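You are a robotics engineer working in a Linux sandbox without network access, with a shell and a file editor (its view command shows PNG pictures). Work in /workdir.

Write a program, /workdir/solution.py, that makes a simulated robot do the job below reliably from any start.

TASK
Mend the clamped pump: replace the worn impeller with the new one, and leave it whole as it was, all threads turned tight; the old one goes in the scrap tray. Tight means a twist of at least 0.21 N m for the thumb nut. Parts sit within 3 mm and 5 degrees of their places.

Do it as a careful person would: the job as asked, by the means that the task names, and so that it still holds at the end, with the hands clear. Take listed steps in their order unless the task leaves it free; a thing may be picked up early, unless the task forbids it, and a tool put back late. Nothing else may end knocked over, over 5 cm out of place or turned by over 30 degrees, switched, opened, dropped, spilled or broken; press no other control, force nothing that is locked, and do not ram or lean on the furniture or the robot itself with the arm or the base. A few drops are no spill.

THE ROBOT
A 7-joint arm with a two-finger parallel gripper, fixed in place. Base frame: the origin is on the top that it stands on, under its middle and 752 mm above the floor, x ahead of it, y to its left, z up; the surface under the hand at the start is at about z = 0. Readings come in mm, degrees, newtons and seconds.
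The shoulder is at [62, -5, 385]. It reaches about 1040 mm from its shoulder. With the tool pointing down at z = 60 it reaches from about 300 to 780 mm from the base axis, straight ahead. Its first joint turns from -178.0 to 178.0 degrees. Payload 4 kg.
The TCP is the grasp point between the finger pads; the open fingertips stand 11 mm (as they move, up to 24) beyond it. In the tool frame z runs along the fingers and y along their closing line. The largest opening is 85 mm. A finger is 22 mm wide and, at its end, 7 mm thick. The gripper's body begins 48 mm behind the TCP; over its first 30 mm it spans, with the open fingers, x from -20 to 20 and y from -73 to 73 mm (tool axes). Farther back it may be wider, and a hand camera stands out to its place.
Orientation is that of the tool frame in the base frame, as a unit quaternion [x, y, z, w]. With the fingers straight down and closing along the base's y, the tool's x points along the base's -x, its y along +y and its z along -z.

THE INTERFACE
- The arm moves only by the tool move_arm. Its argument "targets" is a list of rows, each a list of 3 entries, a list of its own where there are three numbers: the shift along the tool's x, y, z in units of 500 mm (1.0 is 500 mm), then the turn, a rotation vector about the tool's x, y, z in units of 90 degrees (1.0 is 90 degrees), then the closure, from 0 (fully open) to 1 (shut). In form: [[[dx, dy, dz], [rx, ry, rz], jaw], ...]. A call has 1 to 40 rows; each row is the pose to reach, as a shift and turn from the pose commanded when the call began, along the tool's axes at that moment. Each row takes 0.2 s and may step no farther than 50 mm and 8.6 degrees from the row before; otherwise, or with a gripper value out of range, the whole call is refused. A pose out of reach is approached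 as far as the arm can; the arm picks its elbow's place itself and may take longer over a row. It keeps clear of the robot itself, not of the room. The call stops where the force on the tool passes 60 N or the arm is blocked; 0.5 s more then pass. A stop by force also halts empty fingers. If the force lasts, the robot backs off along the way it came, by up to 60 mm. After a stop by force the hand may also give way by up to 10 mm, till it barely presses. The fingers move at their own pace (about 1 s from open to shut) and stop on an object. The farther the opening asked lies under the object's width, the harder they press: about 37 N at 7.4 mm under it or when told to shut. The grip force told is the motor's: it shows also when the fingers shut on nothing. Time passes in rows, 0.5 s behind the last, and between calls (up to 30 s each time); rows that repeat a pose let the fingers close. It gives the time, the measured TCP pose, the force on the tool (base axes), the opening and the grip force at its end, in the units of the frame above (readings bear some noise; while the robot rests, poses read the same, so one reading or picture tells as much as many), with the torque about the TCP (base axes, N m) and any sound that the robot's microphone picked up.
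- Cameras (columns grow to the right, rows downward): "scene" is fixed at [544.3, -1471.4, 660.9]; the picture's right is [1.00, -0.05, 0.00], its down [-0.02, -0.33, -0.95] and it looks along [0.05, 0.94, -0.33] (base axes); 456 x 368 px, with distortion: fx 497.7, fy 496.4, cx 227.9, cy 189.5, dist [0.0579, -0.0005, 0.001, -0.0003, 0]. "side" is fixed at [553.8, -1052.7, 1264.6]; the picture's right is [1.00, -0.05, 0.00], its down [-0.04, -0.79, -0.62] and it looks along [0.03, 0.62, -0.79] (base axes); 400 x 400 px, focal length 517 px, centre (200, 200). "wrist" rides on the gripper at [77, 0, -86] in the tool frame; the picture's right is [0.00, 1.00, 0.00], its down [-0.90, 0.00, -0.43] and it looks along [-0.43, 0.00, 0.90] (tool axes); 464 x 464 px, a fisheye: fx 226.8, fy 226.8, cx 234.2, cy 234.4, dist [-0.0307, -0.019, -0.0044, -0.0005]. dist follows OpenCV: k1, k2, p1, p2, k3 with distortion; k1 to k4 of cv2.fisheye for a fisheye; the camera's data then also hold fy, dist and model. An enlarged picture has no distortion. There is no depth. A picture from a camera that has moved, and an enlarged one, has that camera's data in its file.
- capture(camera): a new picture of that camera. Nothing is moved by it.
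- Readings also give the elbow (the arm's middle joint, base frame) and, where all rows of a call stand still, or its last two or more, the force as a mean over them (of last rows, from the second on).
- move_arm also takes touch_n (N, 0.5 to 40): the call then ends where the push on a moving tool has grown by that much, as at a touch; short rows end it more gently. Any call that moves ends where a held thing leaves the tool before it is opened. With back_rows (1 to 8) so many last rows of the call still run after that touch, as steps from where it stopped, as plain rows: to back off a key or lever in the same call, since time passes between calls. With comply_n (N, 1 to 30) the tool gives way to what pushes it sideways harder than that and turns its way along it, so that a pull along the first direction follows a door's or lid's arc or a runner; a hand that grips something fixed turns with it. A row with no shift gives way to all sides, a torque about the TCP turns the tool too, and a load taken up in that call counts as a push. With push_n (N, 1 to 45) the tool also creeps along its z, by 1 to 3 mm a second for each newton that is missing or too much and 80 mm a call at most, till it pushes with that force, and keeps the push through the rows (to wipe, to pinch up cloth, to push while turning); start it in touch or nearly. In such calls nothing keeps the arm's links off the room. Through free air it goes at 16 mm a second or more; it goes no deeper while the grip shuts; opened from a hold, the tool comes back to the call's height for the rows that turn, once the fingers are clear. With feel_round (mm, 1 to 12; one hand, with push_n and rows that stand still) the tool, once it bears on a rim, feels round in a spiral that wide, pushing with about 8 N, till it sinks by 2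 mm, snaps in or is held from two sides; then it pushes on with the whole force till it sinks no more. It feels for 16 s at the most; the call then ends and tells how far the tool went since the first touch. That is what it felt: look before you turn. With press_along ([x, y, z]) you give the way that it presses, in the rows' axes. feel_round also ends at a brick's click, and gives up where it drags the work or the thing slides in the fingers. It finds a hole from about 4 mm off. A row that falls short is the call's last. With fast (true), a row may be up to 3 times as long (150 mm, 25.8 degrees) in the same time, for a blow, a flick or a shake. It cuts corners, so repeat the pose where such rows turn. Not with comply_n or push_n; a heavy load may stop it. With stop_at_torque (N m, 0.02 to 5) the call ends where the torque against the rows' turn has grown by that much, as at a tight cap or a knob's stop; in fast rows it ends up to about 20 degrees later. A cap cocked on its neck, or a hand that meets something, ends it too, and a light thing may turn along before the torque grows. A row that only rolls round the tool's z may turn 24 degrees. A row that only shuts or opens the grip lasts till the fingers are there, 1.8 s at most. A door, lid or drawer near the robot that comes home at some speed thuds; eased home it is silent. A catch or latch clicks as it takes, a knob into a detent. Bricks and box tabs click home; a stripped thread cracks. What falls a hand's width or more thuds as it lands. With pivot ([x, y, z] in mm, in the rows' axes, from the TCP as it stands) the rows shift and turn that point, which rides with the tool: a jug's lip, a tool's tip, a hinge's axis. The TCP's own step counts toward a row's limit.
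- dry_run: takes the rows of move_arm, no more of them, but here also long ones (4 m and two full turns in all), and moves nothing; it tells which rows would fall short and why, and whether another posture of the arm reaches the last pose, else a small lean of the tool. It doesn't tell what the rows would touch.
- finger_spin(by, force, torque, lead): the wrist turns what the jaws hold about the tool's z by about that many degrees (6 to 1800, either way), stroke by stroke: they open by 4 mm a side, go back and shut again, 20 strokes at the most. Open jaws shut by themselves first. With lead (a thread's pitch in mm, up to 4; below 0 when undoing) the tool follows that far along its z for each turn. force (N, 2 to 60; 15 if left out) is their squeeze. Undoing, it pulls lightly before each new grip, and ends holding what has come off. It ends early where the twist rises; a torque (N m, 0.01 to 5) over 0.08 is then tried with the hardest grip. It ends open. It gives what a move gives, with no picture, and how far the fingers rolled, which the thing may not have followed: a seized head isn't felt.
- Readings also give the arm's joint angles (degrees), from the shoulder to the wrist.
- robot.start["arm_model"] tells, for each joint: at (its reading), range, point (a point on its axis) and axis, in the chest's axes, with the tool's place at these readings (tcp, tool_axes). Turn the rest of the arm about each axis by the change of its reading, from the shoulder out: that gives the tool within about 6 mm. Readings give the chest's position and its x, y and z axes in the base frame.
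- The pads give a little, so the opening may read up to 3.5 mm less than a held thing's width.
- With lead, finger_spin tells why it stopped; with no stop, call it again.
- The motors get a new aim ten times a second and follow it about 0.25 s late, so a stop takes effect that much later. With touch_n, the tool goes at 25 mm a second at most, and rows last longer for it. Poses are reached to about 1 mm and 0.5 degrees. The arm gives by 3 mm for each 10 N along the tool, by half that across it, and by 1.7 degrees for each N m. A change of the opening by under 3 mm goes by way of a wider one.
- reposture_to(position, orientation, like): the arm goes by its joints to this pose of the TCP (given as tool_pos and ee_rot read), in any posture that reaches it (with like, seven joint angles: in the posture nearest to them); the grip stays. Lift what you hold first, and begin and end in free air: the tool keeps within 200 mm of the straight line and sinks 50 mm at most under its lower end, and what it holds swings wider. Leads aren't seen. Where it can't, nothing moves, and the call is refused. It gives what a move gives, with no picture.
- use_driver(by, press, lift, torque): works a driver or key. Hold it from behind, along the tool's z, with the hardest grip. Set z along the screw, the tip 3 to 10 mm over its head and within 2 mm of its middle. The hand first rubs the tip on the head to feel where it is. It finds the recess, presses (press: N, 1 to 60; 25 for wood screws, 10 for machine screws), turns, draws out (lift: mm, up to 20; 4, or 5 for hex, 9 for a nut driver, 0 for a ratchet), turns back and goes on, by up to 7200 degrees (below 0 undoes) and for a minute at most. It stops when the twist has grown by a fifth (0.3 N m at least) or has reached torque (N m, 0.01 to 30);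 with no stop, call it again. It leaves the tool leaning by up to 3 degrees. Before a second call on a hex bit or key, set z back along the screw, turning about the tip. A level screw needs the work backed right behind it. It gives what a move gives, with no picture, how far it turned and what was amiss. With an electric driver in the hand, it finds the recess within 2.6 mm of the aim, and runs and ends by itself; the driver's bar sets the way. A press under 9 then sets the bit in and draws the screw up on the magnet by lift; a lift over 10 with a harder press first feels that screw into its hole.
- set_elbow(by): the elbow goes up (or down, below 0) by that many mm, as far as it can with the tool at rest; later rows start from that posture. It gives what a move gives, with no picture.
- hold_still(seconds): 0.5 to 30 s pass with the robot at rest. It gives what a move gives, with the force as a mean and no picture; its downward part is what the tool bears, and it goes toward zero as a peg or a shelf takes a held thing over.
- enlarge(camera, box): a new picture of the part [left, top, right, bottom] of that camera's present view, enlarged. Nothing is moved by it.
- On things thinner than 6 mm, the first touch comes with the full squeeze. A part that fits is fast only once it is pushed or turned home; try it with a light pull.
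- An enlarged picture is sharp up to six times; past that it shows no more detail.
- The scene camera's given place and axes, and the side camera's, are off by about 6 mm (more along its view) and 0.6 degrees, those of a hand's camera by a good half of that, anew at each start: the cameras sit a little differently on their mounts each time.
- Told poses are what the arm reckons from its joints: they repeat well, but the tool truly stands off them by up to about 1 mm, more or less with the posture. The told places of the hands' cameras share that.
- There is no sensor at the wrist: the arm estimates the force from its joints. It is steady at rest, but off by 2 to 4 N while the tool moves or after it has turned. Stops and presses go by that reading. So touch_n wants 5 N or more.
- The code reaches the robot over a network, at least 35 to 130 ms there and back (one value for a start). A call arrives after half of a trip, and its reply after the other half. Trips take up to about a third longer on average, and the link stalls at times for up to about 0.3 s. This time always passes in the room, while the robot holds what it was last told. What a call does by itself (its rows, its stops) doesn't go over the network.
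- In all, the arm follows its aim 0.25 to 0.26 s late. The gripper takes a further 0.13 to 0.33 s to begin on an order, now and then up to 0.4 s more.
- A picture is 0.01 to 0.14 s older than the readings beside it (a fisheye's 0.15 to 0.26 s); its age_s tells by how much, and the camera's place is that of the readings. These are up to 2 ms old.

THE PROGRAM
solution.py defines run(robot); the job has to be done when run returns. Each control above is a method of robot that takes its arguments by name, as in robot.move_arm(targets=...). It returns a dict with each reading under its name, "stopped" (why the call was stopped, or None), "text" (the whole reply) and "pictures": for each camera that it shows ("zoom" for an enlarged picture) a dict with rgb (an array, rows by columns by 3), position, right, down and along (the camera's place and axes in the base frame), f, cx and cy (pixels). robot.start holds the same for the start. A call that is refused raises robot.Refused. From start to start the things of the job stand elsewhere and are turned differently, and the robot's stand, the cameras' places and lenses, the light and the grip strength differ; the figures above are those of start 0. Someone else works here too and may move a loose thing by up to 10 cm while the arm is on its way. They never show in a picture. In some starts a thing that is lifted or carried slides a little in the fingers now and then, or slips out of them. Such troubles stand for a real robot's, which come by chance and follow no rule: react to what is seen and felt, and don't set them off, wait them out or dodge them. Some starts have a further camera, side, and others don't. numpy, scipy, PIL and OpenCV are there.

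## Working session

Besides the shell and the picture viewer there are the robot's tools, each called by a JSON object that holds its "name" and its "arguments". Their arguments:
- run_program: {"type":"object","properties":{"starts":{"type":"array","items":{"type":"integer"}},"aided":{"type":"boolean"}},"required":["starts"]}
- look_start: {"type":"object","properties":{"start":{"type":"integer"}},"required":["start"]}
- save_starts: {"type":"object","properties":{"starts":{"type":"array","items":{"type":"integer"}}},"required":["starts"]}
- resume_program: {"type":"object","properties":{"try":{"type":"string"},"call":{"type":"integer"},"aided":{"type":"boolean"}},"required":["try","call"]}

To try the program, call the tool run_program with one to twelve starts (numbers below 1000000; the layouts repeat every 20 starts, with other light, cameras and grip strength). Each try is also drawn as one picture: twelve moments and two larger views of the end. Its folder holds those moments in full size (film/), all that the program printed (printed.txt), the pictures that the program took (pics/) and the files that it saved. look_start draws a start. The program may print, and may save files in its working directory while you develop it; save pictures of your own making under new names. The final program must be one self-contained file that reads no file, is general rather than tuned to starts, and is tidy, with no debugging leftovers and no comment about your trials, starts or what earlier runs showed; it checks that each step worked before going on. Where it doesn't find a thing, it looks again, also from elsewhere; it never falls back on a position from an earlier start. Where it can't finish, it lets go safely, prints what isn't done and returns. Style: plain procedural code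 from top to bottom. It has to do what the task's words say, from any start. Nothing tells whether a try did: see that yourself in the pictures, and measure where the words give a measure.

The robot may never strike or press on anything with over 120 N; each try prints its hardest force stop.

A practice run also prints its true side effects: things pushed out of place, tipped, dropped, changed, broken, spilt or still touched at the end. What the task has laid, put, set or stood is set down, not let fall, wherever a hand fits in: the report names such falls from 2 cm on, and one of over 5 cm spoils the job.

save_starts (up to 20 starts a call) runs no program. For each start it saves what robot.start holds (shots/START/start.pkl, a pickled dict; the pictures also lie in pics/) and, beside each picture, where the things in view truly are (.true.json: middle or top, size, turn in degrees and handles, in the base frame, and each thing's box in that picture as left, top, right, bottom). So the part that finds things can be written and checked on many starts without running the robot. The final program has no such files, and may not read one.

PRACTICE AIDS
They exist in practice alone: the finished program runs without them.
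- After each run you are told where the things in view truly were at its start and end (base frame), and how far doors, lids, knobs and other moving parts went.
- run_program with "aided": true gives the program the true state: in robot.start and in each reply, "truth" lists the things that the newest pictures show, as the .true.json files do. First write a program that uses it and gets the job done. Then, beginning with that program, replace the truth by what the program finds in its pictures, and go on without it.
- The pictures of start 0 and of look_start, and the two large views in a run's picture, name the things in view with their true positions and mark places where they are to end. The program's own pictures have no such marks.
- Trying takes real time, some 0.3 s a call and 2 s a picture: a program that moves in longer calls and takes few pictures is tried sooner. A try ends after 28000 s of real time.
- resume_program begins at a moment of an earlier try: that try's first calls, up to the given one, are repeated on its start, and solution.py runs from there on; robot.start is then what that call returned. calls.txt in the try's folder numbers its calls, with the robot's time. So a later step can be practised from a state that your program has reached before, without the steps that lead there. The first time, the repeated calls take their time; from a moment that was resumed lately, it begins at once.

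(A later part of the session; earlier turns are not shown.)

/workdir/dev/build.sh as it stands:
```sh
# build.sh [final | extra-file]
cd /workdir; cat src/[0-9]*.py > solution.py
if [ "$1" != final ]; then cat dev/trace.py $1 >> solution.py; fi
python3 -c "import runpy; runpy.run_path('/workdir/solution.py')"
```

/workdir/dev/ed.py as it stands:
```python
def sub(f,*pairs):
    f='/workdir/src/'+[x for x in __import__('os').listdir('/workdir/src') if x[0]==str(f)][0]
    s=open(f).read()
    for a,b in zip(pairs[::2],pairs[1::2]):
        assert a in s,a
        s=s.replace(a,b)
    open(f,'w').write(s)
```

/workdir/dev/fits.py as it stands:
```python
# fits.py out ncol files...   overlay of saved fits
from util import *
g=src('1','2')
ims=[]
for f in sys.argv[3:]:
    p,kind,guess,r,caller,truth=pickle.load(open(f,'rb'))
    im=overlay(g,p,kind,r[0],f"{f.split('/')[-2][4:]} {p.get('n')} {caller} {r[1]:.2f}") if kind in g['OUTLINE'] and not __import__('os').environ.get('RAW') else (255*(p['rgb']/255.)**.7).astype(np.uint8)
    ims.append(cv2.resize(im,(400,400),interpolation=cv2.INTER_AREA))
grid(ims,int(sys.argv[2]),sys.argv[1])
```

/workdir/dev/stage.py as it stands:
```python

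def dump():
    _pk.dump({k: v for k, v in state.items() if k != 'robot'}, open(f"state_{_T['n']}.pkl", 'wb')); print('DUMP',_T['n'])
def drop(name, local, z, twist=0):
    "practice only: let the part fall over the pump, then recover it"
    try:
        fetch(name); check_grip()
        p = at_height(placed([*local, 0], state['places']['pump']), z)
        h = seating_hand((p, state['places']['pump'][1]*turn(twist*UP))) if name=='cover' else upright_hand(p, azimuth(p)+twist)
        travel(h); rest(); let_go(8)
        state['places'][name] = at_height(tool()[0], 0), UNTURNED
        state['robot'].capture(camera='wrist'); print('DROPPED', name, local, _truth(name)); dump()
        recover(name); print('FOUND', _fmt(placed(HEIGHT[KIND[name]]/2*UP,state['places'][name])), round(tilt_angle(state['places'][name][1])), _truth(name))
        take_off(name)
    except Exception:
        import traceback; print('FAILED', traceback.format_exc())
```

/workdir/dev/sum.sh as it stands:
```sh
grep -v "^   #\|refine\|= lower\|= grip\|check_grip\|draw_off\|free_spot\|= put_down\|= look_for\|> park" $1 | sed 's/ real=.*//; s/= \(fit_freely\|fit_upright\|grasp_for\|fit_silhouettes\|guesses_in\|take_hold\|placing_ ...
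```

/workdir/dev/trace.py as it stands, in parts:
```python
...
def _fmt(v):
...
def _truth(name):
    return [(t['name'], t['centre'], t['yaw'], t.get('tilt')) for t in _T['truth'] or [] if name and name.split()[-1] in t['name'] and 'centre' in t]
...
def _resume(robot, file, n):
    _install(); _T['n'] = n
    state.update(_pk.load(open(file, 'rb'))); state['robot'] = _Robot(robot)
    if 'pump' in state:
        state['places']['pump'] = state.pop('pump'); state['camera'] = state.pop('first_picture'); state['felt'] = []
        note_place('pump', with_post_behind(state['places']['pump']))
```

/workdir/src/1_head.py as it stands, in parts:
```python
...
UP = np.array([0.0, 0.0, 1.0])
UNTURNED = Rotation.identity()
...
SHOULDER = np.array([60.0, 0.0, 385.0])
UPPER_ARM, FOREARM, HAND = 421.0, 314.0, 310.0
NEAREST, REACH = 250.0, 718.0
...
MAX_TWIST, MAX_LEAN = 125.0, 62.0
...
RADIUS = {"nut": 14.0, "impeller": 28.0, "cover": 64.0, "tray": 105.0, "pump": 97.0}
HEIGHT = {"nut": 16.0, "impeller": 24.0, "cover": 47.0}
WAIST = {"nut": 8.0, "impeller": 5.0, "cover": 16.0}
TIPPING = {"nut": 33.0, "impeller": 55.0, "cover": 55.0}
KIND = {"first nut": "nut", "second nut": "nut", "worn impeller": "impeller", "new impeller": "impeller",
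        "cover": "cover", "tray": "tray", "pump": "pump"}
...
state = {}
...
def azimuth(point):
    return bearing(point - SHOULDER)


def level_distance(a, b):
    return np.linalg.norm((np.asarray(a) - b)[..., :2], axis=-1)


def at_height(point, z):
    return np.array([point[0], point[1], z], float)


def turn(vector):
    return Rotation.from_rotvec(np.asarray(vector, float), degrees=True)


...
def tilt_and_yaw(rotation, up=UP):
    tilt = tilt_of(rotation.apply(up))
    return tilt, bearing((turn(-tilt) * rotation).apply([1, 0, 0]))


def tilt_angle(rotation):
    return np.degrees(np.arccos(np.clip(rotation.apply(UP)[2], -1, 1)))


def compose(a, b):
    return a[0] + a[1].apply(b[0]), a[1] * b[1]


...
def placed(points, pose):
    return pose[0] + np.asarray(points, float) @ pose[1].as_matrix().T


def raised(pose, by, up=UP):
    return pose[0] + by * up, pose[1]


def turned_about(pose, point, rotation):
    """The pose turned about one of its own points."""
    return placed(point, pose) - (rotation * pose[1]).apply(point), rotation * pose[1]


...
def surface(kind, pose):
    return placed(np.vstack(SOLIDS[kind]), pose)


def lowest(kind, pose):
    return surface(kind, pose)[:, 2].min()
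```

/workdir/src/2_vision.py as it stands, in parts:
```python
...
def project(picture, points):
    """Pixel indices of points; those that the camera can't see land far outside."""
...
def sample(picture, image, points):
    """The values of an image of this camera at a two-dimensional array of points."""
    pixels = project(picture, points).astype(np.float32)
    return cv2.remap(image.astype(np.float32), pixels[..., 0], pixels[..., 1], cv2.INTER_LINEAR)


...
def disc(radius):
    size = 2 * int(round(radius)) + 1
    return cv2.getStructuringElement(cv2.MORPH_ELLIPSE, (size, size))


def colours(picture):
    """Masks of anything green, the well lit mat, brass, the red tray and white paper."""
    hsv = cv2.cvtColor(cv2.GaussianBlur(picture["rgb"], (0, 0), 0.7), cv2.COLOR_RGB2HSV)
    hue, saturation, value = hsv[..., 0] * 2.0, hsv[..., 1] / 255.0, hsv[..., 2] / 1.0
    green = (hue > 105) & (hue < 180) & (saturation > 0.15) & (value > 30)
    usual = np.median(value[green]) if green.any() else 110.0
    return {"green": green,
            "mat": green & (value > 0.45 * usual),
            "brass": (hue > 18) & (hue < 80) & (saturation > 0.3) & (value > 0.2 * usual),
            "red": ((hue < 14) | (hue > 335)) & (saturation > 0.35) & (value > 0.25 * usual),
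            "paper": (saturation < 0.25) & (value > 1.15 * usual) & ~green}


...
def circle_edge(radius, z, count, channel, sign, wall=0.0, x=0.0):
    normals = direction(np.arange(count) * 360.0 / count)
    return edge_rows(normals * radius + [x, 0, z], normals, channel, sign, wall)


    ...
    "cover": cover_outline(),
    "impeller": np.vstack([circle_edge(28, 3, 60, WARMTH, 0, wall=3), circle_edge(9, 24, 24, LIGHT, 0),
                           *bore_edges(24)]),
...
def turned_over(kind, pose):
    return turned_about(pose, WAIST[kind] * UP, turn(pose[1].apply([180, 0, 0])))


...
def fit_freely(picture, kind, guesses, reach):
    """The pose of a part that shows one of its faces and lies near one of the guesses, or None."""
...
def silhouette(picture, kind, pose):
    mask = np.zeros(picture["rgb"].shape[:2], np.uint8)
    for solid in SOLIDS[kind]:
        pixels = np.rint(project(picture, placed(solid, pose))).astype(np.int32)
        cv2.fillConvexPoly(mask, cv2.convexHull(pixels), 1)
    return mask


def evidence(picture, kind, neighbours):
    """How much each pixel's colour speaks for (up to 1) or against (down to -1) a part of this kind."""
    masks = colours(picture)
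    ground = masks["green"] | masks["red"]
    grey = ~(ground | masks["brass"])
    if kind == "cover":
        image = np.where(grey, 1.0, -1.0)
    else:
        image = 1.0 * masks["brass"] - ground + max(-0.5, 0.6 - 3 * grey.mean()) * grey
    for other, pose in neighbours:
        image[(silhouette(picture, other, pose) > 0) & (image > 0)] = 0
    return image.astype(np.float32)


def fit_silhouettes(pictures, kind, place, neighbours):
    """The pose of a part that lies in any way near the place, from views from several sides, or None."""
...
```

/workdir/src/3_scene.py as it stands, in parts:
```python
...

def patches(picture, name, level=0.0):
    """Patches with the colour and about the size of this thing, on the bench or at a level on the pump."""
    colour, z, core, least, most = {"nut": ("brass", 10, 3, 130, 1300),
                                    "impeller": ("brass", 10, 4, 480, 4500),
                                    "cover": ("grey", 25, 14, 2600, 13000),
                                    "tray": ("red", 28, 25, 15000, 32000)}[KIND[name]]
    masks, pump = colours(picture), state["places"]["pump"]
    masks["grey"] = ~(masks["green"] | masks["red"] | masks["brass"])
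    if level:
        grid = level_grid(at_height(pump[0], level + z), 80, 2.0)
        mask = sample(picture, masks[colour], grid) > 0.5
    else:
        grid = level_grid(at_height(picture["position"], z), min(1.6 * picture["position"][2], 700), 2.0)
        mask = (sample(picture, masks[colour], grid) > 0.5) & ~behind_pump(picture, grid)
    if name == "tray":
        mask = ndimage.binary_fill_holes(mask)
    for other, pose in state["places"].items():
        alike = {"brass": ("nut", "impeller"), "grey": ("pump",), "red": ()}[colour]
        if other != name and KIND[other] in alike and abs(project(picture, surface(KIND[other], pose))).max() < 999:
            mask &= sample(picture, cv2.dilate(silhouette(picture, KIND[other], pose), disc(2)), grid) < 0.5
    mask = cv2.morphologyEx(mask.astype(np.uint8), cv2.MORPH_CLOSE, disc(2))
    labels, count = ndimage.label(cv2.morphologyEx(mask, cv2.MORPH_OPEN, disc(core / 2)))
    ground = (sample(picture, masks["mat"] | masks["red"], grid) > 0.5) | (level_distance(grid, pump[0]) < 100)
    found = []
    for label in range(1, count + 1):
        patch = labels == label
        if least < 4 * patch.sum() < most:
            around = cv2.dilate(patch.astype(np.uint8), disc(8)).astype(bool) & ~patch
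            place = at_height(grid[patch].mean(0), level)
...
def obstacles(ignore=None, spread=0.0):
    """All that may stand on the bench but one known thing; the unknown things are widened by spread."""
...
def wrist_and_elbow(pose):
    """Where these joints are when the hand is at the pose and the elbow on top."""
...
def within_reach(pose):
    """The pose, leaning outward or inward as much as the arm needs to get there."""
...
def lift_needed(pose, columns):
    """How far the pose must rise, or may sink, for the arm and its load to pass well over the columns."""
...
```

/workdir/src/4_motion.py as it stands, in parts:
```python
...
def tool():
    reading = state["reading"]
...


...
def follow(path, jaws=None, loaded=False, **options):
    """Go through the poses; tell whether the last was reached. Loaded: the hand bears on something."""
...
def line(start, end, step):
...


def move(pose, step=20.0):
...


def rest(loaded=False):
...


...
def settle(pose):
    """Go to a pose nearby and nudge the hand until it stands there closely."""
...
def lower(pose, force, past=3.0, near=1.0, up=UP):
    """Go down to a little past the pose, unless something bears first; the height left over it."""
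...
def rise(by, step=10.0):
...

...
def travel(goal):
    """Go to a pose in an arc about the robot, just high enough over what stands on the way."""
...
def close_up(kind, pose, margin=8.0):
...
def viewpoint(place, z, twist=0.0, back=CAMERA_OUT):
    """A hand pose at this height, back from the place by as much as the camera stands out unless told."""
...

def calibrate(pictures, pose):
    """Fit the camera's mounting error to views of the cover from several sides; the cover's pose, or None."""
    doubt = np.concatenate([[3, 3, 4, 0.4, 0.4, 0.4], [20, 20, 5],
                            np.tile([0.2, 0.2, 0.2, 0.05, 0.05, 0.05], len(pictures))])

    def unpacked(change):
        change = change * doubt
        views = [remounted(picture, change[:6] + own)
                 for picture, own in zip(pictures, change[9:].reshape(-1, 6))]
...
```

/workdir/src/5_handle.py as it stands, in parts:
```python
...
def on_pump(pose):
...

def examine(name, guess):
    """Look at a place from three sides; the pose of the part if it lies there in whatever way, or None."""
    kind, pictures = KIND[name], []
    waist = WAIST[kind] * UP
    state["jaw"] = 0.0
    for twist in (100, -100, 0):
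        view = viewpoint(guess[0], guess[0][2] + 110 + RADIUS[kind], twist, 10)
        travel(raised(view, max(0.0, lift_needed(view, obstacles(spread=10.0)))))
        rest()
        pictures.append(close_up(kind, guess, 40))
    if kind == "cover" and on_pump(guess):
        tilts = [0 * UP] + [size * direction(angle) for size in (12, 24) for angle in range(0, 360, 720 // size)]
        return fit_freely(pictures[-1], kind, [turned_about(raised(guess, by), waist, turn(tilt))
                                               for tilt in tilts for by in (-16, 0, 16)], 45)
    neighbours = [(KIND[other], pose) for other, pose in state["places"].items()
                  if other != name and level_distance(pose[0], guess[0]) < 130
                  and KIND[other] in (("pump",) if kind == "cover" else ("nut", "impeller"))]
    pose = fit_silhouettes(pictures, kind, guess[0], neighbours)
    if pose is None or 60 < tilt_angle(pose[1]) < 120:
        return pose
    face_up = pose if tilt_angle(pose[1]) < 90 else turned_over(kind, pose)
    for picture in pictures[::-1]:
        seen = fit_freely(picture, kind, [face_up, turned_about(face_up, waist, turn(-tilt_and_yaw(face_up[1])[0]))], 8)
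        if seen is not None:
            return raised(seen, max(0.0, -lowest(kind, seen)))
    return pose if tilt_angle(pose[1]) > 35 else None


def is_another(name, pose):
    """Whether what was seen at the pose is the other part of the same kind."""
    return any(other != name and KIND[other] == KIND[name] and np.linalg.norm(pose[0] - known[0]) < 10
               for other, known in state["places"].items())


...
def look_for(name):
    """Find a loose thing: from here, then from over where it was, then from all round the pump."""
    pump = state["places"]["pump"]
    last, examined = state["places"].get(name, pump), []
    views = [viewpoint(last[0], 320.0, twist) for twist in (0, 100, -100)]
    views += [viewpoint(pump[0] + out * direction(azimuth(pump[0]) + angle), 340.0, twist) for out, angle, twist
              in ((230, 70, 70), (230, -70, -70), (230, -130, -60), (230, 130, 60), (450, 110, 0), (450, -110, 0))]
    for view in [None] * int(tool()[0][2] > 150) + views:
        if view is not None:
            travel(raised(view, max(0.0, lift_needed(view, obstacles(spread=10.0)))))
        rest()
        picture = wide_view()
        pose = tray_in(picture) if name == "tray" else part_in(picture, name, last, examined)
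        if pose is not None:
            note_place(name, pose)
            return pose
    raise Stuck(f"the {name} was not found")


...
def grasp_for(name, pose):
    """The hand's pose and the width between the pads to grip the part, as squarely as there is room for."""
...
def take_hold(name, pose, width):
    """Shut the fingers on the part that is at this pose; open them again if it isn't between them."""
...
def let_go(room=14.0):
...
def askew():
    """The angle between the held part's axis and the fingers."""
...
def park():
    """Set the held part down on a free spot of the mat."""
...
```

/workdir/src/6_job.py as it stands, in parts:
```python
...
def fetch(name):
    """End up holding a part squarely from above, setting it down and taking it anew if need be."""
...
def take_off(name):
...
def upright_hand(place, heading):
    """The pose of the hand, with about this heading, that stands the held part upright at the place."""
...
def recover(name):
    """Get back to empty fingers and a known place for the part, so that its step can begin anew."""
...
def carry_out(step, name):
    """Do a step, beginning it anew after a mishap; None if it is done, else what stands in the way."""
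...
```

```bash
cd /workdir; grep "DROPPED\|^FOUND\|DUMP\|FAILED\|^!\|leant" runs/021_start1/printed.txt | cut -c1-250
```

```text
DROPPED new impeller (0, 37) [('new impeller', [459.0, -207.0, 184.0], -10.0, 0), ('worn impeller', [320.0, 56.0, 16.0], -10.0, 0)]
DUMP 324
FOUND [458.4 -207.9 182.4] 0 [('new impeller', [459.0, -207.0, 184.0], -10.0, 0), ('worn impeller', [320.0, 56.0, 16.0], -10.0, 0)]
DROPPED new impeller (3, 11) [('new impeller', [473.0, -188.0, 198.0], -64.0, 27), ('worn impeller', [320.0, 56.0, 16.0], -10.0, 0)]
DUMP 366
FOUND [470.7 -188.4 193.4] 31 [('new impeller', [472.0, -188.0, 197.0], -64.0, 32), ('worn impeller', [320.0, 56.0, 16.0], -10.0, 0)]
DROPPED cover (0, 9) [('strainer cover', [474.0, -190.0, 227.0], 135.0, 42)]
DUMP 405
! look_for Stuck the cover was not found
! recover Stuck the cover was not found
FAILED Traceback (most recent call last):
! pick_up Stuck the hand has no room or reach there
FAILED Traceback (most recent call last):
! pick_up Stuck the hand has no room or reach there
FAILED Traceback (most recent call last):
```

```bash
cd /workdir; sed -n '/DUMP 405/,/FAILED/p' runs/021_start1/printed.txt > /tmp/x.txt; bash dev/sum.sh /tmp/x.txt 170 | head -30; grep refine /tmp/x.txt | sed 's/.*refine //' | awk '{print $NF, $0}' | sort -r | head -4; n=$(grep refine /tmp/x.txt | awk '{print $3}' | sort | uniq -c | sort -rn | head -1 | sed 's/.*pic//'); cd dev; RAW=1 python3 fits.py /tmp/a.png 1 ../runs/021_start1/fit_0$n.pkl; echo $n
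```

```text
DUMP 405
> recover (cover) #405 t=790.8
> look_for (cover) #407 t=793.9
= guesses_in -> (([484.2 -181.2 192.0] <u 135.0 t0.0,0.0>))
> examine (cover ([484.2 -181.2 192.0] <u 135.0 t0.0,0.0>)) #409 t=794.7
= guesses_in -> (([484.2 -181.2 192.0] <u 135.0 t0.0,0.0>) ([523.0 247.4 0.0] <u 0.0 t0.0,0.0>))
> examine (cover ([523.0 247.4 0.0] <u 0.0 t0.0,0.0>)) #422 t=821.3
= guesses_in -> (([484.2 -181.2 192.0] <u 135.0 t0.0,0.0>))
= guesses_in -> (([484.2 -181.2 192.0] <u 135.0 t0.0,0.0>))
= guesses_in -> (([484.2 -181.2 192.0] <u 135.0 t0.0,0.0>) ([515.6 244.6 0.0] <u 0.0 t0.0,0.0>))
= guesses_in -> (([484.2 -181.2 192.0] <u 135.0 t0.0,0.0>))
= guesses_in -> (([484.2 -181.2 192.0] <u 135.0 t0.0,0.0>) ([522.4 252.5 0.0] <u 0.0 t0.0,0.0>))
= guesses_in -> (([484.2 -181.2 192.0] <u 135.0 t0.0,0.0>))
= guesses_in -> (([484.2 -181.2 192.0] <u 135.0 t0.0,0.0>))
= guesses_in -> (([484.2 -181.2 192.0] <u 135.0 t0.0,0.0>))
! look_for Stuck the cover was not found
! recover Stuck the cover was not found
FAILED Traceback (most recent call last):
0.20) pic418 cover (([481.9 -187.7 194.6] <u 131.8 t13.5,-21.6>) 0.20)
0.20) pic418 cover (([459.4 -177.1 181.5] <u 137.2 t24.9,13.8>) 0.20)
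0.19) pic418 cover (([480.7 -181.9 202.0] <u 125.9 t22.9,-16.5>) 0.19)
0.19) pic418 cover (([467.2 -192.4 177.9] <u 126.2 t4.8,-12.4>) 0.19)
418
```

View /tmp/a.png

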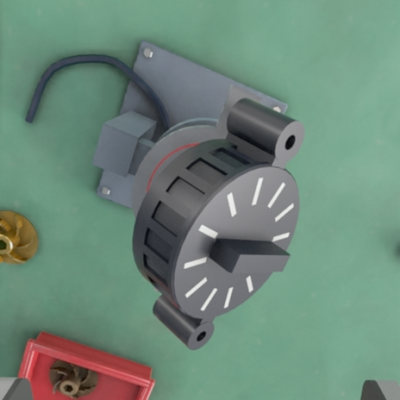

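```bash
cd /workdir/dev && python3 - <<'E'
from ed import sub
s=open('../src/5_handle.py').read()
a=s.index('def examine'); b=s.index('def is_another')
s=s[:a]+'''def fit_perched_cover(pictures):
    """The pose of the cover if it lies in some way on the studs, or None."""
    pump = state["places"]["pump"]
    guesses = [compose(pump, (z * UP, turn([rock, dip, 0]))) for dip in (0, 12, -12)
               for rock in range(-60, 61, 12) for z in (38, 12)]
    for picture in pictures:
        pose = fit_freely(picture, "cover", [pump] + guesses, 45)
        if pose is not None:
            return pose
    return None


def fit_tumbled(pictures, name, place):
    """The pose of a part that lies in any way near the place, or None. Its edges tell which face is up."""
    kind = KIND[name]
    neighbours = [(KIND[other], pose) for other, pose in look_alikes(name) if level_distance(pose[0], place) < 150]
    pose = fit_silhouettes(pictures, kind, place, neighbours)
    if pose is None or abs(lowest(kind, pose) - place[2]) > 40:
        return None
    if 60 < tilt_angle(pose[1]) < 120:
        return pose
    face_up = pose if tilt_angle(pose[1]) < 90 else turned_over(kind, pose)
    level = turned_about(face_up, WAIST[kind] * UP, turn(-tilt_and_yaw(face_up[1])[0]))
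    for picture in pictures:
        seen = fit_freely(picture, kind, [face_up, level], 8)
        if seen is not None:
            return raised(seen, max(0.0, -lowest(kind, seen)))
    if kind == "cover":
        return pose if tilt_angle(pose[1]) > 90 else turned_over(kind, pose)
    return pose if 35 < tilt_angle(pose[1]) < 145 else None


def examine(name, guess):
    """Look at a place from three sides; the pose of the part if it lies there, or None."""
    kind, pictures = KIND[name], []
    state["jaw"] = 0.0
    for twist in (100, -100, 0):
        go_and_look(viewpoint(guess[0], guess[0][2] + 110 + RADIUS[kind], twist, 10))
        pictures.append(close_up(kind, guess, 40))
    if kind == "cover" and on_pump(guess):
        return fit_perched_cover(pictures)
    return fit_tumbled(pictures, name, guess[0])


'''+s[b:]
open('../src/5_handle.py','w').write(s)
sub(5,'''    for view in [None] * int(tool()[0][2] > 150) + views:
        if view is not None:
            travel(raised(view, max(0.0, lift_needed(view, obstacles(spread=10.0)))))
        rest()
        picture''','''    for view in ([state["aim"]] if tool()[0][2] > 200 else []) + views:
        go_and_look(view)
        picture''')
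sub(4,'''def calibrate(''','''def go_and_look(view):
    """Come to rest at a viewpoint, or as far over it as the things below ask for."""
    travel(raised(view, max(0.0, lift_needed(view, obstacles(spread=10.0)))))
    rest()


def calibrate(''')
sub(3,'''    for other, pose in state["places"].items():
        alike = {"brass": ("nut", "impeller"), "grey": ("pump",), "red": ()}[colour]
        if other != name and KIND[other] in alike and abs(project(picture, surface(KIND[other], pose))).max() < 999:
            mask &= sample(picture, cv2.dilate(silhouette(picture, KIND[other], pose), disc(2)), grid) < 0.5
''','''    for kind, pose in look_alikes(name):
        mask &= sample(picture, cv2.dilate(silhouette(picture, kind, pose), disc(2)), grid) < 0.5
''','''def patches(''','''def look_alikes(name):
    """The kinds and poses of the other known things that have this thing's colour."""
    return [(KIND[other], pose) for other, pose in state["places"].items()
            if other != name and COLOUR[KIND[other]] == COLOUR[KIND[name]]]


def patches(''','''    colour, z, core, least, most = {"nut": ("brass", 10, 3, 130, 1300),
                                    "impeller": ("brass", 10, 4, 480, 4500),
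                                    "cover": ("grey", 25, 14, 2600, 13000),
                                    "tray": ("red", 28, 25, 15000, 32000)}[KIND[name]]
    masks, pump = colours(picture), state["places"]["pump"]
    masks["grey"] = ~(masks["green"] | masks["red"] | masks["brass"])
''','''    z, core, least, most = {"nut": (10, 3, 130, 1300), "impeller": (10, 4, 480, 4500),
                            "cover": (25, 14, 2600, 13000), "tray": (28, 25, 15000, 32000)}[KIND[name]]
    masks, colour, pump = colours(picture), COLOUR[KIND[name]], state["places"]["pump"]
''')
sub(5,"[(KIND[other], pose) for other, pose in look_alikes(name) if level_distance(pose[0], place) < 150]","look_alikes(name)","    neighbours = look_alikes(name)\n    pose = fit_silhouettes(pictures, kind, place, neighbours)","    pose = fit_silhouettes(pictures, kind, place, look_alikes(name))")
sub(1,'KIND = {','COLOUR = {"nut": "brass", "impeller": "brass", "cover": "grey", "pump": "grey", "tray": "red"}\nKIND = {')
sub(2,'''        pixels = np.rint(project(picture, placed(solid, pose))).astype(np.int32)
        cv2.fillConvexPoly(mask, cv2.convexHull(pixels), 1)''','''        pixels = np.rint(project(picture, placed(solid, pose))).astype(np.int32)
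        if abs(pixels).max() < 4 * len(mask):
            cv2.fillConvexPoly(mask, cv2.convexHull(pixels), 1)''',
'''    """Masks of anything green, the well lit mat, brass, the red tray and white paper."""''','''    """Masks of anything green, the well lit mat, brass, the red tray, all the rest, and white paper."""''',
'''    return {"green": green,
            "mat": green & (value > 0.45 * usual),
            "brass": (hue > 18) & (hue < 80) & (saturation > 0.3) & (value > 0.2 * usual),
            "red": ((hue < 14) | (hue > 335)) & (saturation > 0.35) & (value > 0.25 * usual),
            "paper": (saturation < 0.25) & (value > 1.15 * usual) & ~green}''','''    brass = (hue > 18) & (hue < 80) & (saturation > 0.3) & (value > 0.2 * usual)
    red = ((hue < 14) | (hue > 335)) & (saturation > 0.35) & (value > 0.25 * usual)
    return {"green": green, "mat": green & (value > 0.45 * usual), "brass": brass, "red": red,
            "grey": ~(green | brass | red), "paper": (saturation < 0.25) & (value > 1.15 * usual) & ~green}''',
'''    ground = masks["green"] | masks["red"]
    grey = ~(ground | masks["brass"])
''','''    ground, grey = masks["green"] | masks["red"], masks["grey"]
''',"circle_edge(28, 3, 60,","circle_edge(27.85, 3, 60,")
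E
cd ..; cat > dev/res.py <<'E'
def run(robot):
    _resume(robot, '/workdir/runs/021_start1/state_405.pkl', 405)
    try:
        recover('cover'); print('FOUND',_fmt(state['places']['cover'])); take_off('cover'); dump()
        print('RES',carry_out(put_on,'new impeller')); dump()
        print('RES',carry_out(put_on,'cover')); dump()
        drop('first nut',(24,8),215)
        drop('first nut',(54,0),219)
        drop('first nut',(57,3),222)
    finally: print(' '*2000)
E
bash dev/build.sh "dev/stage.py dev/res.py"
```

```text
(no output)
```

{"name": "resume_program", "arguments": {"try": "021_start1", "call": 405, "aided": true}}

```text
start 1: the program ran to its end; ended at 1136 s after 216 calls; force stops 0; side effects: none; picture: runs/022_start1/film.png
truly, at the start (base frame, mm): new impeller middle [676.0, -303.0, 12.0], turned -18.0 degrees; strainer cover middle [484.0, -180.0, 196.0], turned -45.0 degrees; thumb nut middle [446.0, -142.0, 212.0], turned -45.0 degrees; thumb nut middle [523.0, -219.0, 212.0], turned -45.0 degrees; scrap tray top [283.0, 71.0, 4.0], turned -45.0 degrees; submersible pump middle [533.0, 277.0, 140.0], turned -41.0 degrees
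truly, at the end (base frame, mm): new impeller middle [485.0, -180.0, 184.0], turned -45.0 degrees; strainer cover middle [485.0, -180.0, 196.0], turned 135.0 degrees; thumb nut middle [302.0, -237.0, 14.0], turned 0.0 degrees; thumb nut middle [320.0, -339.0, 8.0], turned -13.0 degrees; worn impeller middle [320.0, 56.0, 16.0], turned -10.0 degrees; scrap tray top [283.0, 71.0, 4.0], turned -45.0 degrees; scrap tray middle [283.0, 71.0, 18.0], turned -45.0 degrees
94.3 -231.9 123.7] <d -44.7 t0.0,0.0>) F[0.8 0.5 -3.5] Tz-0.08 g85.2/0 q[-37, 34, 11, 129, -20, 18, 20] ez732 
= fit_silhouettes ((pic615 pic618 pic621) nut [301.5 -238.8 0.0] ((impeller ([320.9 55.5 4.0] <u 0.0 t0.0,0.0>)) (nut ([320.3 -340.3 0.0] <u -7.7 t0.0,0.0>)) (impeller ([484.2 -181.2 172.0] <u 135.1 t0.0,0.0>)))) -> ([302.3 -230.3 13.8] <u 33.9 t89.8,1.8>)
= examine  -> ([302.3 -230.3 13.8] <u 33.9 t89.8,1.8>)
= look_for  -> ([302.3 -230.3 13.8] <u 33.9 t89.8,1.8>)
= put_down  -> True
```

```bash
cd /workdir; grep "DROPPED\|^FOUND\|DUMP\|FAILED\|^!\|leant\|^RES" runs/022_start1/printed.txt | cut -c1-250
```

```text
FOUND ([484.8 -180.3 209.7] <u 135.1 t31.6,-31.8>)
DUMP 431
RES None
DUMP 449
RES None
DUMP 469
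DROPPED first nut (24, 8) [('thumb nut', [459.0, -168.0, 212.0], -120.0, 0), ('thumb nut', [320.0, -339.0, 8.0], -13.0, 0)]
DUMP 487
FOUND [458.6 -169.2 210.9] 1 [('thumb nut', [459.0, -168.0, 212.0], -120.0, 0), ('thumb nut', [320.0, -339.0, 8.0], -13.0, 0)]
DROPPED first nut (54, 0) [('thumb nut', [446.0, -142.0, 218.0], -95.0, 0), ('thumb nut', [320.0, -339.0, 8.0], -13.0, 0)]
DUMP 531
FOUND [445.6 -143.5 216.3] 1 [('thumb nut', [446.0, -142.0, 218.0], -95.0, 0), ('thumb nut', [320.0, -339.0, 8.0], -13.0, 0)]
DROPPED first nut (57, 3) [('thumb nut', [332.0, -147.0, 8.0], 6.0, 180), ('thumb nut', [320.0, -339.0, 8.0], -13.0, 0)]
DUMP 576
FOUND [332.0 -148.9 7.6] 179 [('thumb nut', [332.0, -147.0, 8.0], 6.0, 180), ('thumb nut', [320.0, -339.0, 8.0], -13.0, 0)]
```

```bash
cd /workdir; cat > dev/res.py <<'E'
def put(name, place, tw=0, lean=0):
    fetch(name); h=upright_hand(place, azimuth(place)+tw)
    h=turned_about(h, state['grip'][0], turn(lean*h[1].apply([0,1,0]))); travel(raised(h,8)); let_go(8)
    state['places'][name] = at_height(tool()[0], 0), UNTURNED
    rise(30); travel(viewpoint(place,330)); dump()
    try:
        recover(name); print('FOUND', _fmt(placed(HEIGHT[KIND[name]]/2*UP,state['places'][name])), round(tilt_angle(state['places'][name][1])), _truth(name))
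        take_off(name)
    except Exception:
        import traceback; print('FAILED', traceback.format_exc())
def run(robot):
    _resume(robot, '/workdir/runs/022_start1/state_431.pkl', 431)
    try:
        put('second nut', placed([-50,-20,0],(np.array([283,70,4.]),turn(-45*UP))), -60)
        put('first nut', placed([52,30,-164],state['places']['pump']), 25, 25)
        drop('cover',(0,58),200)
        fetch('cover'); park()
    finally: print(' '*2000)
E
bash dev/build.sh "dev/stage.py dev/res.py"
```

```text
(no output)
```

{"name": "resume_program", "arguments": {"try": "022_start1", "call": 431, "aided": true}}

```text
start 1: the program crashed; ended at 1276 s after 212 calls; force stops 1, the hardest at 66 N; side effects: none; picture: runs/023_start1/film.png
truly, at the start (base frame, mm): new impeller middle [676.0, -303.0, 12.0], turned -18.0 degrees; strainer cover middle [484.0, -180.0, 196.0], turned -45.0 degrees; thumb nut middle [446.0, -142.0, 212.0], turned -45.0 degrees; thumb nut middle [523.0, -219.0, 212.0], turned -45.0 degrees; scrap tray top [283.0, 71.0, 4.0], turned -45.0 degrees; submersible pump middle [533.0, 277.0, 140.0], turned -41.0 degrees
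truly, at the end (base frame, mm): new impeller middle [490.0, 31.0, 12.0], turned -41.0 degrees; strainer cover middle [347.0, -339.0, 24.0], turned 115.0 degrees; thumb nut middle [585.0, -19.0, 8.0], turned -7.0 degrees; thumb nut middle [234.0, 89.0, 12.0], turned 1.0 degrees; worn impeller middle [322.0, 53.0, 16.0], turned -9.0 degrees; scrap tray top [289.0, 64.0, 4.0], turned -44.0 degrees
                                                                                                                                                                                                                                                                                                                                                                                                                                                                                                                                                                                                                                                                                                                                                                                                                                                                                                                                                                                                                                                                                                                                                                                                                                                                                                                                                                                                                                                                                                                                                                                                                                                                                                       
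Traceback (most recent call last):
  File "solution.py", line 1729, in run
    fetch('cover'); park()
    ~~~~~^^^^^^^^^
  File "solution.py", line 1382, in fetch
    take(name)
    ~~~~^^^^^^
  File "solution.py", line 1376, in take
    pick_up(name)
    ~~~~~~~^^^^^^
  File "solution.py", line 1643, in g
    try: r = f(*a, **k)
             ~^^^^^^^^^
  File "solution.py", line 1223, in pick_up
    travel(raised(grasp, 55, -grasp[1].apply(UP)))
    ~~~~~~^^^^^^^^^^^^^^^^^^^^^^^^^^^^^^^^^^^^^^^^
  File "solution.py", line 878, in travel
    raise Stuck("the arm was stopped on its way")
<run_path>.Stuck: the arm was stopped on its way
```

```bash
cd /workdir; grep "DROPPED\|^FOUND\|DUMP\|FAILED\|^!\|leant\|^RES" runs/023_start1/printed.txt | cut -c1-250
```

```text
DUMP 445
FOUND [231.9 91.5 8.0] 0 [('thumb nut', [640.0, -398.0, 8.0], -131.0, 0), ('thumb nut', [232.0, 93.0, 12.0], 1.0, 0)]
! pick_up Stuck the arm was stopped on its way
! take_off Stuck the arm was stopped on its way
FAILED Traceback (most recent call last):
DUMP 474
FOUND [433.3 -174.2 8.0] 0 [('thumb nut', [433.0, -173.0, 16.0], -80.0, 0), ('thumb nut', [234.0, 89.0, 12.0], 1.0, 0)]
DROPPED cover (0, 58) [('strainer cover', [262.0, -408.0, 24.0], 133.0, 179)]
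DUMP 535
FOUND [261.4 -408.7 16.7] 177 [('strainer cover', [262.0, -409.0, 24.0], 133.0, 180)]
! pick_up Stuck the arm was stopped on its way
```

```bash
cd /workdir; f=runs/023_start1/printed.txt; grep "passe\|force" $f | head -2 | cut -c1-330;  sed -n '/DUMP 445/,/FAILED/p' $f | grep -v refine | tail -12 | cut -c1-330; echo; sed -n '/DUMP 535/,$p' $f > /tmp/x.txt; bash dev/sum.sh /tmp/x.txt 170 | grep "take_hold\|placing\|examine  \|grasp_for" | uniq; grep "^   #" $f | tail -1 | cut -c1-400
```

```text
   #458 move_a1 t=881.0 ([236.5 106.0 55.6] <d 60.2 t-16.1,10.9>) F[1.2 1.6 1.3] Tz0.14 g58.8/1 q[45, 49, 8, 134, -3, 16, 24] ez660 stops so far: 1, the hardest at 66 N | stopped in row 1: the force on the tool passed its limit at 66 N (the readings are from after the stop); the commanded pose is now the measured one
= grasp_for (second nut ([231.9 91.5 0.0] <u 6.5 t0.0,0.0>)) -> (([235.3 95.8 28.3] <d 51.5 t-15.7,12.4>) 27.70)
   #452 move_a15 t=875.6 ([246.5 110.6 79.9] <d 51.5 t-15.6,12.7>) F[0.6 1.2 0.0] Tz0.23 g43.5/0 q[45, 45, 11, 132, -6, 24, 22] ez682 
   #453 move_a1 t=876.4 ([246.5 110.5 79.8] <d 51.4 t-15.5,12.6>) F[-0.3 2.0 0.3] Tz0.26 g43.5/0 q[45, 45, 11, 132, -6, 24, 22] ez682 
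= fit_upright (pic454 nut [231.9 91.5 0.0] 18) -> ([229.9 89.7 0.0] <u 0.0 t0.0,0.0>)
= grasp_for (second nut ([229.9 89.7 0.0] <u 0.0 t0.0,0.0>)) -> (([232.7 94.5 28.3] <d 60.0 t-17.3,10.0>) 27.70)
   #455 move_a2 t=877.8 ([236.6 106.3 57.6] <d 60.2 t-16.5,10.1>) F[-3.3 11.0 19.8] Tz0.0 g45.9/7 q[47, 49, 10, 134, -3, 16, 24] ez662 
   #456 move_a1 t=879.2 ([235.9 106.3 56.2] <d 60.4 t-16.2,10.5>) F[-6.7 21.6 34.2] Tz-0.28 g48.0/15 q[46, 49, 9, 134, -3, 16, 24] ez661 
   #457 move_a1 t=880.0 ([236.2 105.9 55.9] <d 60.3 t-16.4,10.4>) F[-12.2 29.5 42.5] Tz-0.19 g49.5/21 q[46, 49, 9, 134, -3, 16, 24] ez660 
   #458 move_a1 t=881.0 ([236.5 106.0 55.6] <d 60.2 t-16.1,10.9>) F[1.2 1.6 1.3] Tz0.14 g58.8/1 q[45, 49, 8, 134, -3, 16, 24] ez660 stops so far: 1, the hardest at 66 N | stopped in row 1: the force on the tool passed its limit at 66 N (the readings are from after the stop); the commanded pose is now the measured one
! pick_up Stuck the arm was stopped on its way
! take_off Stuck the arm was stopped on its way
FAILED Traceback (most recent call last):

= examine  -> ([260.7 -409.7 40.1] <d 132.9 t2.3,-1.7>)
= grasp_for -> (([221.9 -367.9 40.7] <d -47.1 t2.3,-1.7>) 19.00)
= take_hold -> True
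= placing_hand -> ([255.8 -363.4 78.2] <d 19.9 t29.5,40.4>)
= examine  -> ([270.5 -324.1 43.6] <d 27.9 t1.1,-0.0>)
= grasp_for -> (([325.7 -294.8 43.2] <d 28.1 t-8.3,17.6>) 19.00)
= take_hold -> True
= placing_hand -> ([342.1 -310.6 125.6] <d -73.2 t-44.8,-3.5>)
= examine  -> ([344.8 -335.6 39.2] <d -65.6 t-6.2,-1.4>)
= grasp_for -> (([372.6 -396.9 42.8] <d -66.1 t30.3,14.9>) 19.00)
   #643 move_a15 t=1276.1 ([385.1 -422.1 263.3] <d -65.5 t29.4,14.6>) F[-1.0 1.8 -2.9] Tz-0.18 g35.7/0 q[-52, 66, 12, 30, -14, 117, -8] ez554 out of reach, approached as far as the arm can: row 10 (row 10: joint 6 at its end (1 is at the shoulder); short by 4.0 mm and 1.0 degrees) | stops so far: 1, the hardest at 66 N
```

```bash
cd /workdir/dev && python3 - <<'E'
from ed import sub
sub(1,"125.0, 62.0","125.0, 81.0",'"cover": 55.0}','"cover": 64.0}')
sub(3,'''    """1 if the wrist would be too far from the shoulder, -1 if too near, else 0."""
    wrist = pose[0] - HAND * pose[1].apply(UP)
    return int(np.linalg.norm(wrist - SHOULDER) > REACH) - int(level_distance(wrist, SHOULDER) < NEAREST)
''','''    """1 if the wrist would be too far from the shoulder or bent too much, -1 if too near, else 0."""
    wrist, elbow = wrist_and_elbow(pose)
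    if np.linalg.norm(wrist - SHOULDER) > REACH or (wrist - elbow) @ pose[1].apply(UP) < -0.33 * FOREARM:
        return 1
    return -1 if level_distance(wrist, SHOULDER) < NEAREST else 0
''','''        wrist, elbow = wrist_and_elbow(pose)
        twist =''','''        twist =''',''' or too_low or (wrist - elbow) @ pose[1].apply(UP) < -0.15 * FOREARM:''',''' or too_low:''',
'''        too_low = ((balls[:, 2] - balls[:, 3] < floor + 8) & (balls[:, 3] > 20)).any()
        if twist > MAX_TWIST or too_low:''','''        body = balls[:, 3] > 20
        if twist > MAX_TWIST or (balls[body, 2] - 1.4 * balls[body, 3]).min() < floor:''',"room[balls[:, 3] > 20]","room[body]",
'''def free_spot(name):
    """Bare mat near the hand, well within reach, with room for the part and the hand."""''','''def free_spot(name, wanted):
    """Bare mat near the hand and well within reach, if possible as far from tall things as wanted."""''',
'''    cost = (2 * level_distance(cells, tool()[0]) + 4 * np.maximum(0, 70 - room) + 4 * np.maximum(0, 150 - hand_room)
            + 3 * np.maximum(0, abs(level_distance(cells, SHOULDER) - 500) - 100))''','''    cost = (2 * level_distance(cells, tool()[0]) + 4 * np.maximum(0, 70 - room)
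            + 4 * np.maximum(0, wanted - hand_room)
            + 3 * np.maximum(0, abs(level_distance(cells, SHOULDER) - 530) - 70))''')
sub(4,'''    """Go to a pose nearby and nudge the hand until it stands there closely."""
    move(pose)
    for _ in range(5):
        if level_distance(tool()[0], pose[0]) < 0.4:
            break
        move(pose)
''','''    """Ease the hand to a pose nearby and nudge it to stand there closely; False if it meets something."""
    if not any(follow(line(state["aim"], pose, 5.0), touch_n=12) for _ in range(2)):
        return False
    for _ in range(5):
        if level_distance(tool()[0], pose[0]) < 0.4 or np.linalg.norm(state["reading"]["ft_force"]) > 12:
            break
        move(pose)
    return True
''')
sub(5,'''            return at_height(middle, 4.0), turn(angle * UP)
''','''            pose, eye = (at_height(middle, TRAY_FLOOR_Z), turn(angle * UP)), picture["position"]
            rays = surface("tray", pose) - eye
            shown = (eye + rays * (PATCH["tray"][0] - eye[2]) / rays[:, 2:])[:, :2].astype(np.float32)
            return at_height(2 * pose[0][:2] - cv2.minAreaRect(shown)[0], TRAY_FLOOR_Z), pose[1]
''','''def grasp_for(name, pose):
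    """The hand's pose and the width between the pads to grip the part, as squarely as there is room for."""''','''def grasp_for(name, pose, failed):
    """The hand's pose and the width for as square a grip as there is room for, unlike the failed ones."""''',
'''                    cost = abs(lean) + 20 * (lean != 0) + 40 * (rank > 0)
''','''                    cost = abs(lean) + max(0, abs(lean) - 60) + 20 * (lean != 0) + 40 * (rank > 0)
                    cost += sum(50 for rotation in failed if (rotation * hand[1].inv()).magnitude() < 0.6)
''','''    pose = state["places"][name]
    for _ in range(8):''','''    pose, failed = state["places"][name], []
    for _ in range(8):''',"grasp_for(name, pose)","grasp_for(name, pose, failed)",
'''        settle(raised(grasp, 24, back))
        if lower(grasp, 10, past=0, up=back) < 2.0 and take_hold(name, pose, width):''','''        if (settle(raised(grasp, 24, back)) and lower(grasp, 10, past=0, up=back) < 2.0
                and take_hold(name, pose, width)):''',
'''        move(within_reach(raised(grasp, 55, back)), 10.0)
''','''        failed.append(grasp[1])
        move(within_reach(raised(grasp, 55, back)), 10.0)
''','free_spot(state["held"])','free_spot(state["held"], 150 if askew() < 12 else 300)')
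sub(3,'''    z, core, least, most = {"nut": (10, 3, 130, 1300), "impeller": (10, 4, 480, 4500),
                            "cover": (25, 14, 2600, 13000), "tray": (28, 25, 15000, 32000)}[KIND[name]]
''','''    z, core, least, most = PATCH[KIND[name]]
''')
sub(1,'''# Ways to grip''','''TRAY_FLOOR_Z = 4.0

# A thing's patch of colour seen from above: its height, its least half width, its least and most area.
PATCH = {"nut": (10, 3, 130, 1300), "impeller": (10, 4, 480, 4500), "cover": (25, 14, 2600, 13000),
         "tray": (28, 25, 15000, 32000)}

# Ways to grip''','''"pump": "pump"}

TRAY''','''"pump": "pump"}
TRAY''')
sub(6,'''    settle(raised(hand, 18))
    if lower(hand, 10, past=0) > 2.0:''','''    if not settle(raised(hand, 18)) or lower(hand, 10, past=0) > 2.0:''',
'''        settle(raised(hand, length + 4))
        if abs(lower''','''        if settle(raised(hand, length + 4)) and abs(lower''')
E
cd ..; cat > dev/res.py <<'E'
def run(robot):
    _resume(robot, '/workdir/runs/023_start1/state_535.pkl', 535)
    try:
        look_for('tray'); print('FOUND tray',_fmt(state['places']['tray']))
        for n in ('second nut','cover'):
            try:
                recover(n); fetch(n); park(); print('RES',n,_truth(n))
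            except Exception:
                import traceback; print('FAILED', traceback.format_exc())
    finally: print(' '*2000)
E
bash dev/build.sh "dev/stage.py dev/res.py"
```

```text
(no output)
```

{"name": "resume_program", "arguments": {"try": "023_start1", "call": 535, "aided": true}}

```text
start 1: the program ran to its end; ended at 1758 s after 394 calls; force stops 1, the hardest at 66 N; side effects: none; picture: runs/024_start1/film.png
truly, at the start (base frame, mm): new impeller middle [676.0, -303.0, 12.0], turned -18.0 degrees; strainer cover middle [484.0, -180.0, 196.0], turned -45.0 degrees; thumb nut middle [446.0, -142.0, 212.0], turned -45.0 degrees; thumb nut middle [523.0, -219.0, 212.0], turned -45.0 degrees; scrap tray top [283.0, 71.0, 4.0], turned -45.0 degrees; submersible pump middle [533.0, 277.0, 140.0], turned -41.0 degrees
truly, at the end (base frame, mm): new impeller middle [490.0, 31.0, 12.0], turned -41.0 degrees; strainer cover middle [320.0, -314.0, 24.0], turned 129.0 degrees; thumb nut middle [585.0, -19.0, 8.0], turned -7.0 degrees; thumb nut middle [234.0, 89.0, 12.0], turned 1.0 degrees; worn impeller middle [322.0, 53.0, 16.0], turned -9.0 degrees; scrap tray top [289.0, 64.0, 4.0], turned -44.0 degrees; scrap tray middle [289.0, 64.0, 18.0], turned -44.0 degrees
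5 20.8] <u -48.8 t-3.4,-2.3>) 0.10)
= examine  -> ([323.5 -319.2 44.2] <d -51.0 t9.5,6.9>)
= look_for  -> ([323.5 -319.2 44.2] <d -51.0 t9.5,6.9>)
= put_down  -> True
FAILED Traceback (most recent call last):
  File "solution.py", line 1730, in run
    recover(n); fetch(n); park(); print('RES',n,_truth(n))
                ~~~~~^^^
  File "solution.py", line 1398, in fetch
    raise Stuck(f"the {name} could not be gripped from above")
<run_path>.Stuck: the cover could not be gripped from above
```

```bash
cd /workdir; f=runs/024_start1/printed.txt; grep "DROPPED\|^FOUND\|DUMP\|FAILED\|^!\|leant\|^RES" $f | cut -c1-250; bash dev/sum.sh $f 170 | grep "take_hold\|placing\|examine  \|grasp_for\|fit_upr" | uniq
```

```text
FOUND tray ([289.1 61.4 4.0] <u 136.3 t0.0,0.0>)
! pick_up Stuck the second nut could not be gripped
FAILED Traceback (most recent call last):
FAILED Traceback (most recent call last):
= fit_upright -> ([233.8 87.6 0.0] <u 1.5 t0.0,0.0>)
= grasp_for -> (([237.7 83.9 28.3] <d -43.5 t13.8,14.5>) 27.70)
= fit_upright -> ([232.1 90.9 0.0] <u 0.0 t0.0,0.0>)
= grasp_for -> (([234.9 95.6 28.3] <d 60.0 t-17.3,10.0>) 27.70)
= fit_upright -> ([232.8 85.3 0.0] <u -0.0 t0.0,0.0>)
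= grasp_for -> (([236.6 81.4 28.3] <d -45.0 t14.1,14.1>) 27.70)
= fit_upright -> ([232.2 91.0 0.0] <u 0.0 t0.0,0.0>)
= grasp_for -> (([234.9 95.8 28.3] <d 60.0 t-17.3,10.0>) 27.70)
= fit_upright -> ([232.9 85.3 0.0] <u 0.0 t0.0,0.0>)
= grasp_for -> (([236.8 81.5 28.3] <d -45.0 t14.1,14.1>) 27.70)
= fit_upright -> ([232.3 90.9 0.0] <u 0.0 t0.0,0.0>)
= grasp_for -> (([235.0 95.6 28.3] <d 60.0 t-17.3,10.0>) 27.70)
= fit_upright -> ([232.8 85.1 0.0] <u -0.0 t0.0,0.0>)
= grasp_for -> (([236.7 81.3 28.3] <d -45.0 t14.1,14.1>) 27.70)
= fit_upright -> ([232.3 90.8 0.0] <u 0.0 t0.0,0.0>)
= grasp_for -> (([235.0 95.5 28.3] <d 60.0 t-17.3,10.0>) 27.70)
= fit_upright -> ([233.0 85.4 0.0] <u 0.0 t0.0,0.0>)
= grasp_for -> (([236.9 81.6 28.3] <d -45.0 t14.1,14.1>) 27.70)
= examine  -> ([261.3 -410.2 42.6] <d -47.6 t1.9,-0.0>)
= grasp_for -> (([222.9 -368.2 44.0] <d -47.6 t1.9,-0.0>) 19.00)
= take_hold -> True
= placing_hand -> ([335.7 -333.6 106.6] <d -51.5 t29.7,33.9>)
= examine  -> ([334.7 -350.8 44.9] <d 125.7 t10.0,7.5>)
= grasp_for -> (([297.4 -298.9 56.9] <d -54.2 t-14.4,-10.0>) 19.00)
= take_hold -> True
= placing_hand -> ([344.8 -342.3 131.0] <d -50.4 t30.4,26.0>)
= examine  -> ([322.7 -307.1 43.1] <d -49.6 t7.9,6.9>)
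= grasp_for -> (([363.8 -355.6 29.2] <d -49.7 t30.8,26.3>) 19.00)
= examine  -> ([322.5 -307.9 44.2] <d -48.8 t9.8,6.6>)
= grasp_for -> (([364.3 -355.4 28.9] <d -48.4 t32.3,26.5>) 19.00)
= examine  -> ([322.6 -307.7 44.0] <d -49.0 t9.3,6.8>)
= grasp_for -> (([364.3 -355.3 29.0] <d -48.7 t31.9,26.5>) 19.00)
= examine  -> ([322.6 -308.0 44.6] <d -49.0 t9.3,7.8>)
= grasp_for -> (([364.1 -355.6 28.9] <d -48.9 t31.9,27.5>) 19.00)
= examine  -> ([323.0 -307.4 45.2] <d -48.7 t9.3,8.7>)
= grasp_for -> (([364.5 -354.8 28.8] <d -48.8 t31.9,28.4>) 19.00)
= examine  -> ([322.6 -307.9 44.2] <d -48.8 t9.8,6.6>)
= grasp_for -> (([364.3 -355.4 28.9] <d -48.4 t32.3,26.5>) 19.00)
= examine  -> ([323.7 -308.4 45.7] <d -48.7 t9.9,8.8>)
= grasp_for -> (([283.5 -262.5 59.1] <d -48.7 t-5.1,-4.4>) 19.00)
= take_hold -> True
= placing_hand -> ([338.0 -336.5 124.9] <d -50.4 t31.1,25.2>)
= examine  -> ([319.1 -325.0 44.3] <d -45.5 t9.0,7.6>)
= grasp_for -> (([276.1 -281.3 56.1] <d -45.7 t-5.2,-6.4>) 19.00)
= take_hold -> True
= placing_hand -> ([337.7 -335.8 125.1] <d -50.4 t30.8,25.5>)
= examine  -> ([322.1 -321.8 43.0] <d -52.8 t8.8,5.7>)
= grasp_for -> (([360.6 -372.3 29.1] <d -52.6 t32.7,23.9>) 19.00)
= examine  -> ([321.7 -321.9 44.6] <d -52.3 t10.5,6.2>)
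= grasp_for -> (([284.1 -273.5 56.7] <d -52.6 t-5.3,-6.0>) 19.00)
= take_hold -> True
= placing_hand -> ([339.2 -336.1 124.5] <d -50.4 t30.7,25.7>)
= examine  -> ([326.6 -316.4 44.1] <d -50.3 t7.7,7.9>)
= grasp_for -> (([366.9 -365.3 29.7] <d -50.7 t30.9,26.9>) 19.00)
= examine  -> ([327.6 -316.6 45.1] <d 129.5 t9.9,7.9>)
= grasp_for -> (([288.7 -269.4 57.9] <d -50.6 t-5.6,-4.8>) 19.00)
= take_hold -> True
= placing_hand -> ([338.3 -335.6 125.1] <d -50.4 t30.6,25.7>)
= examine  -> ([323.5 -319.2 44.2] <d -51.0 t9.5,6.9>)
```

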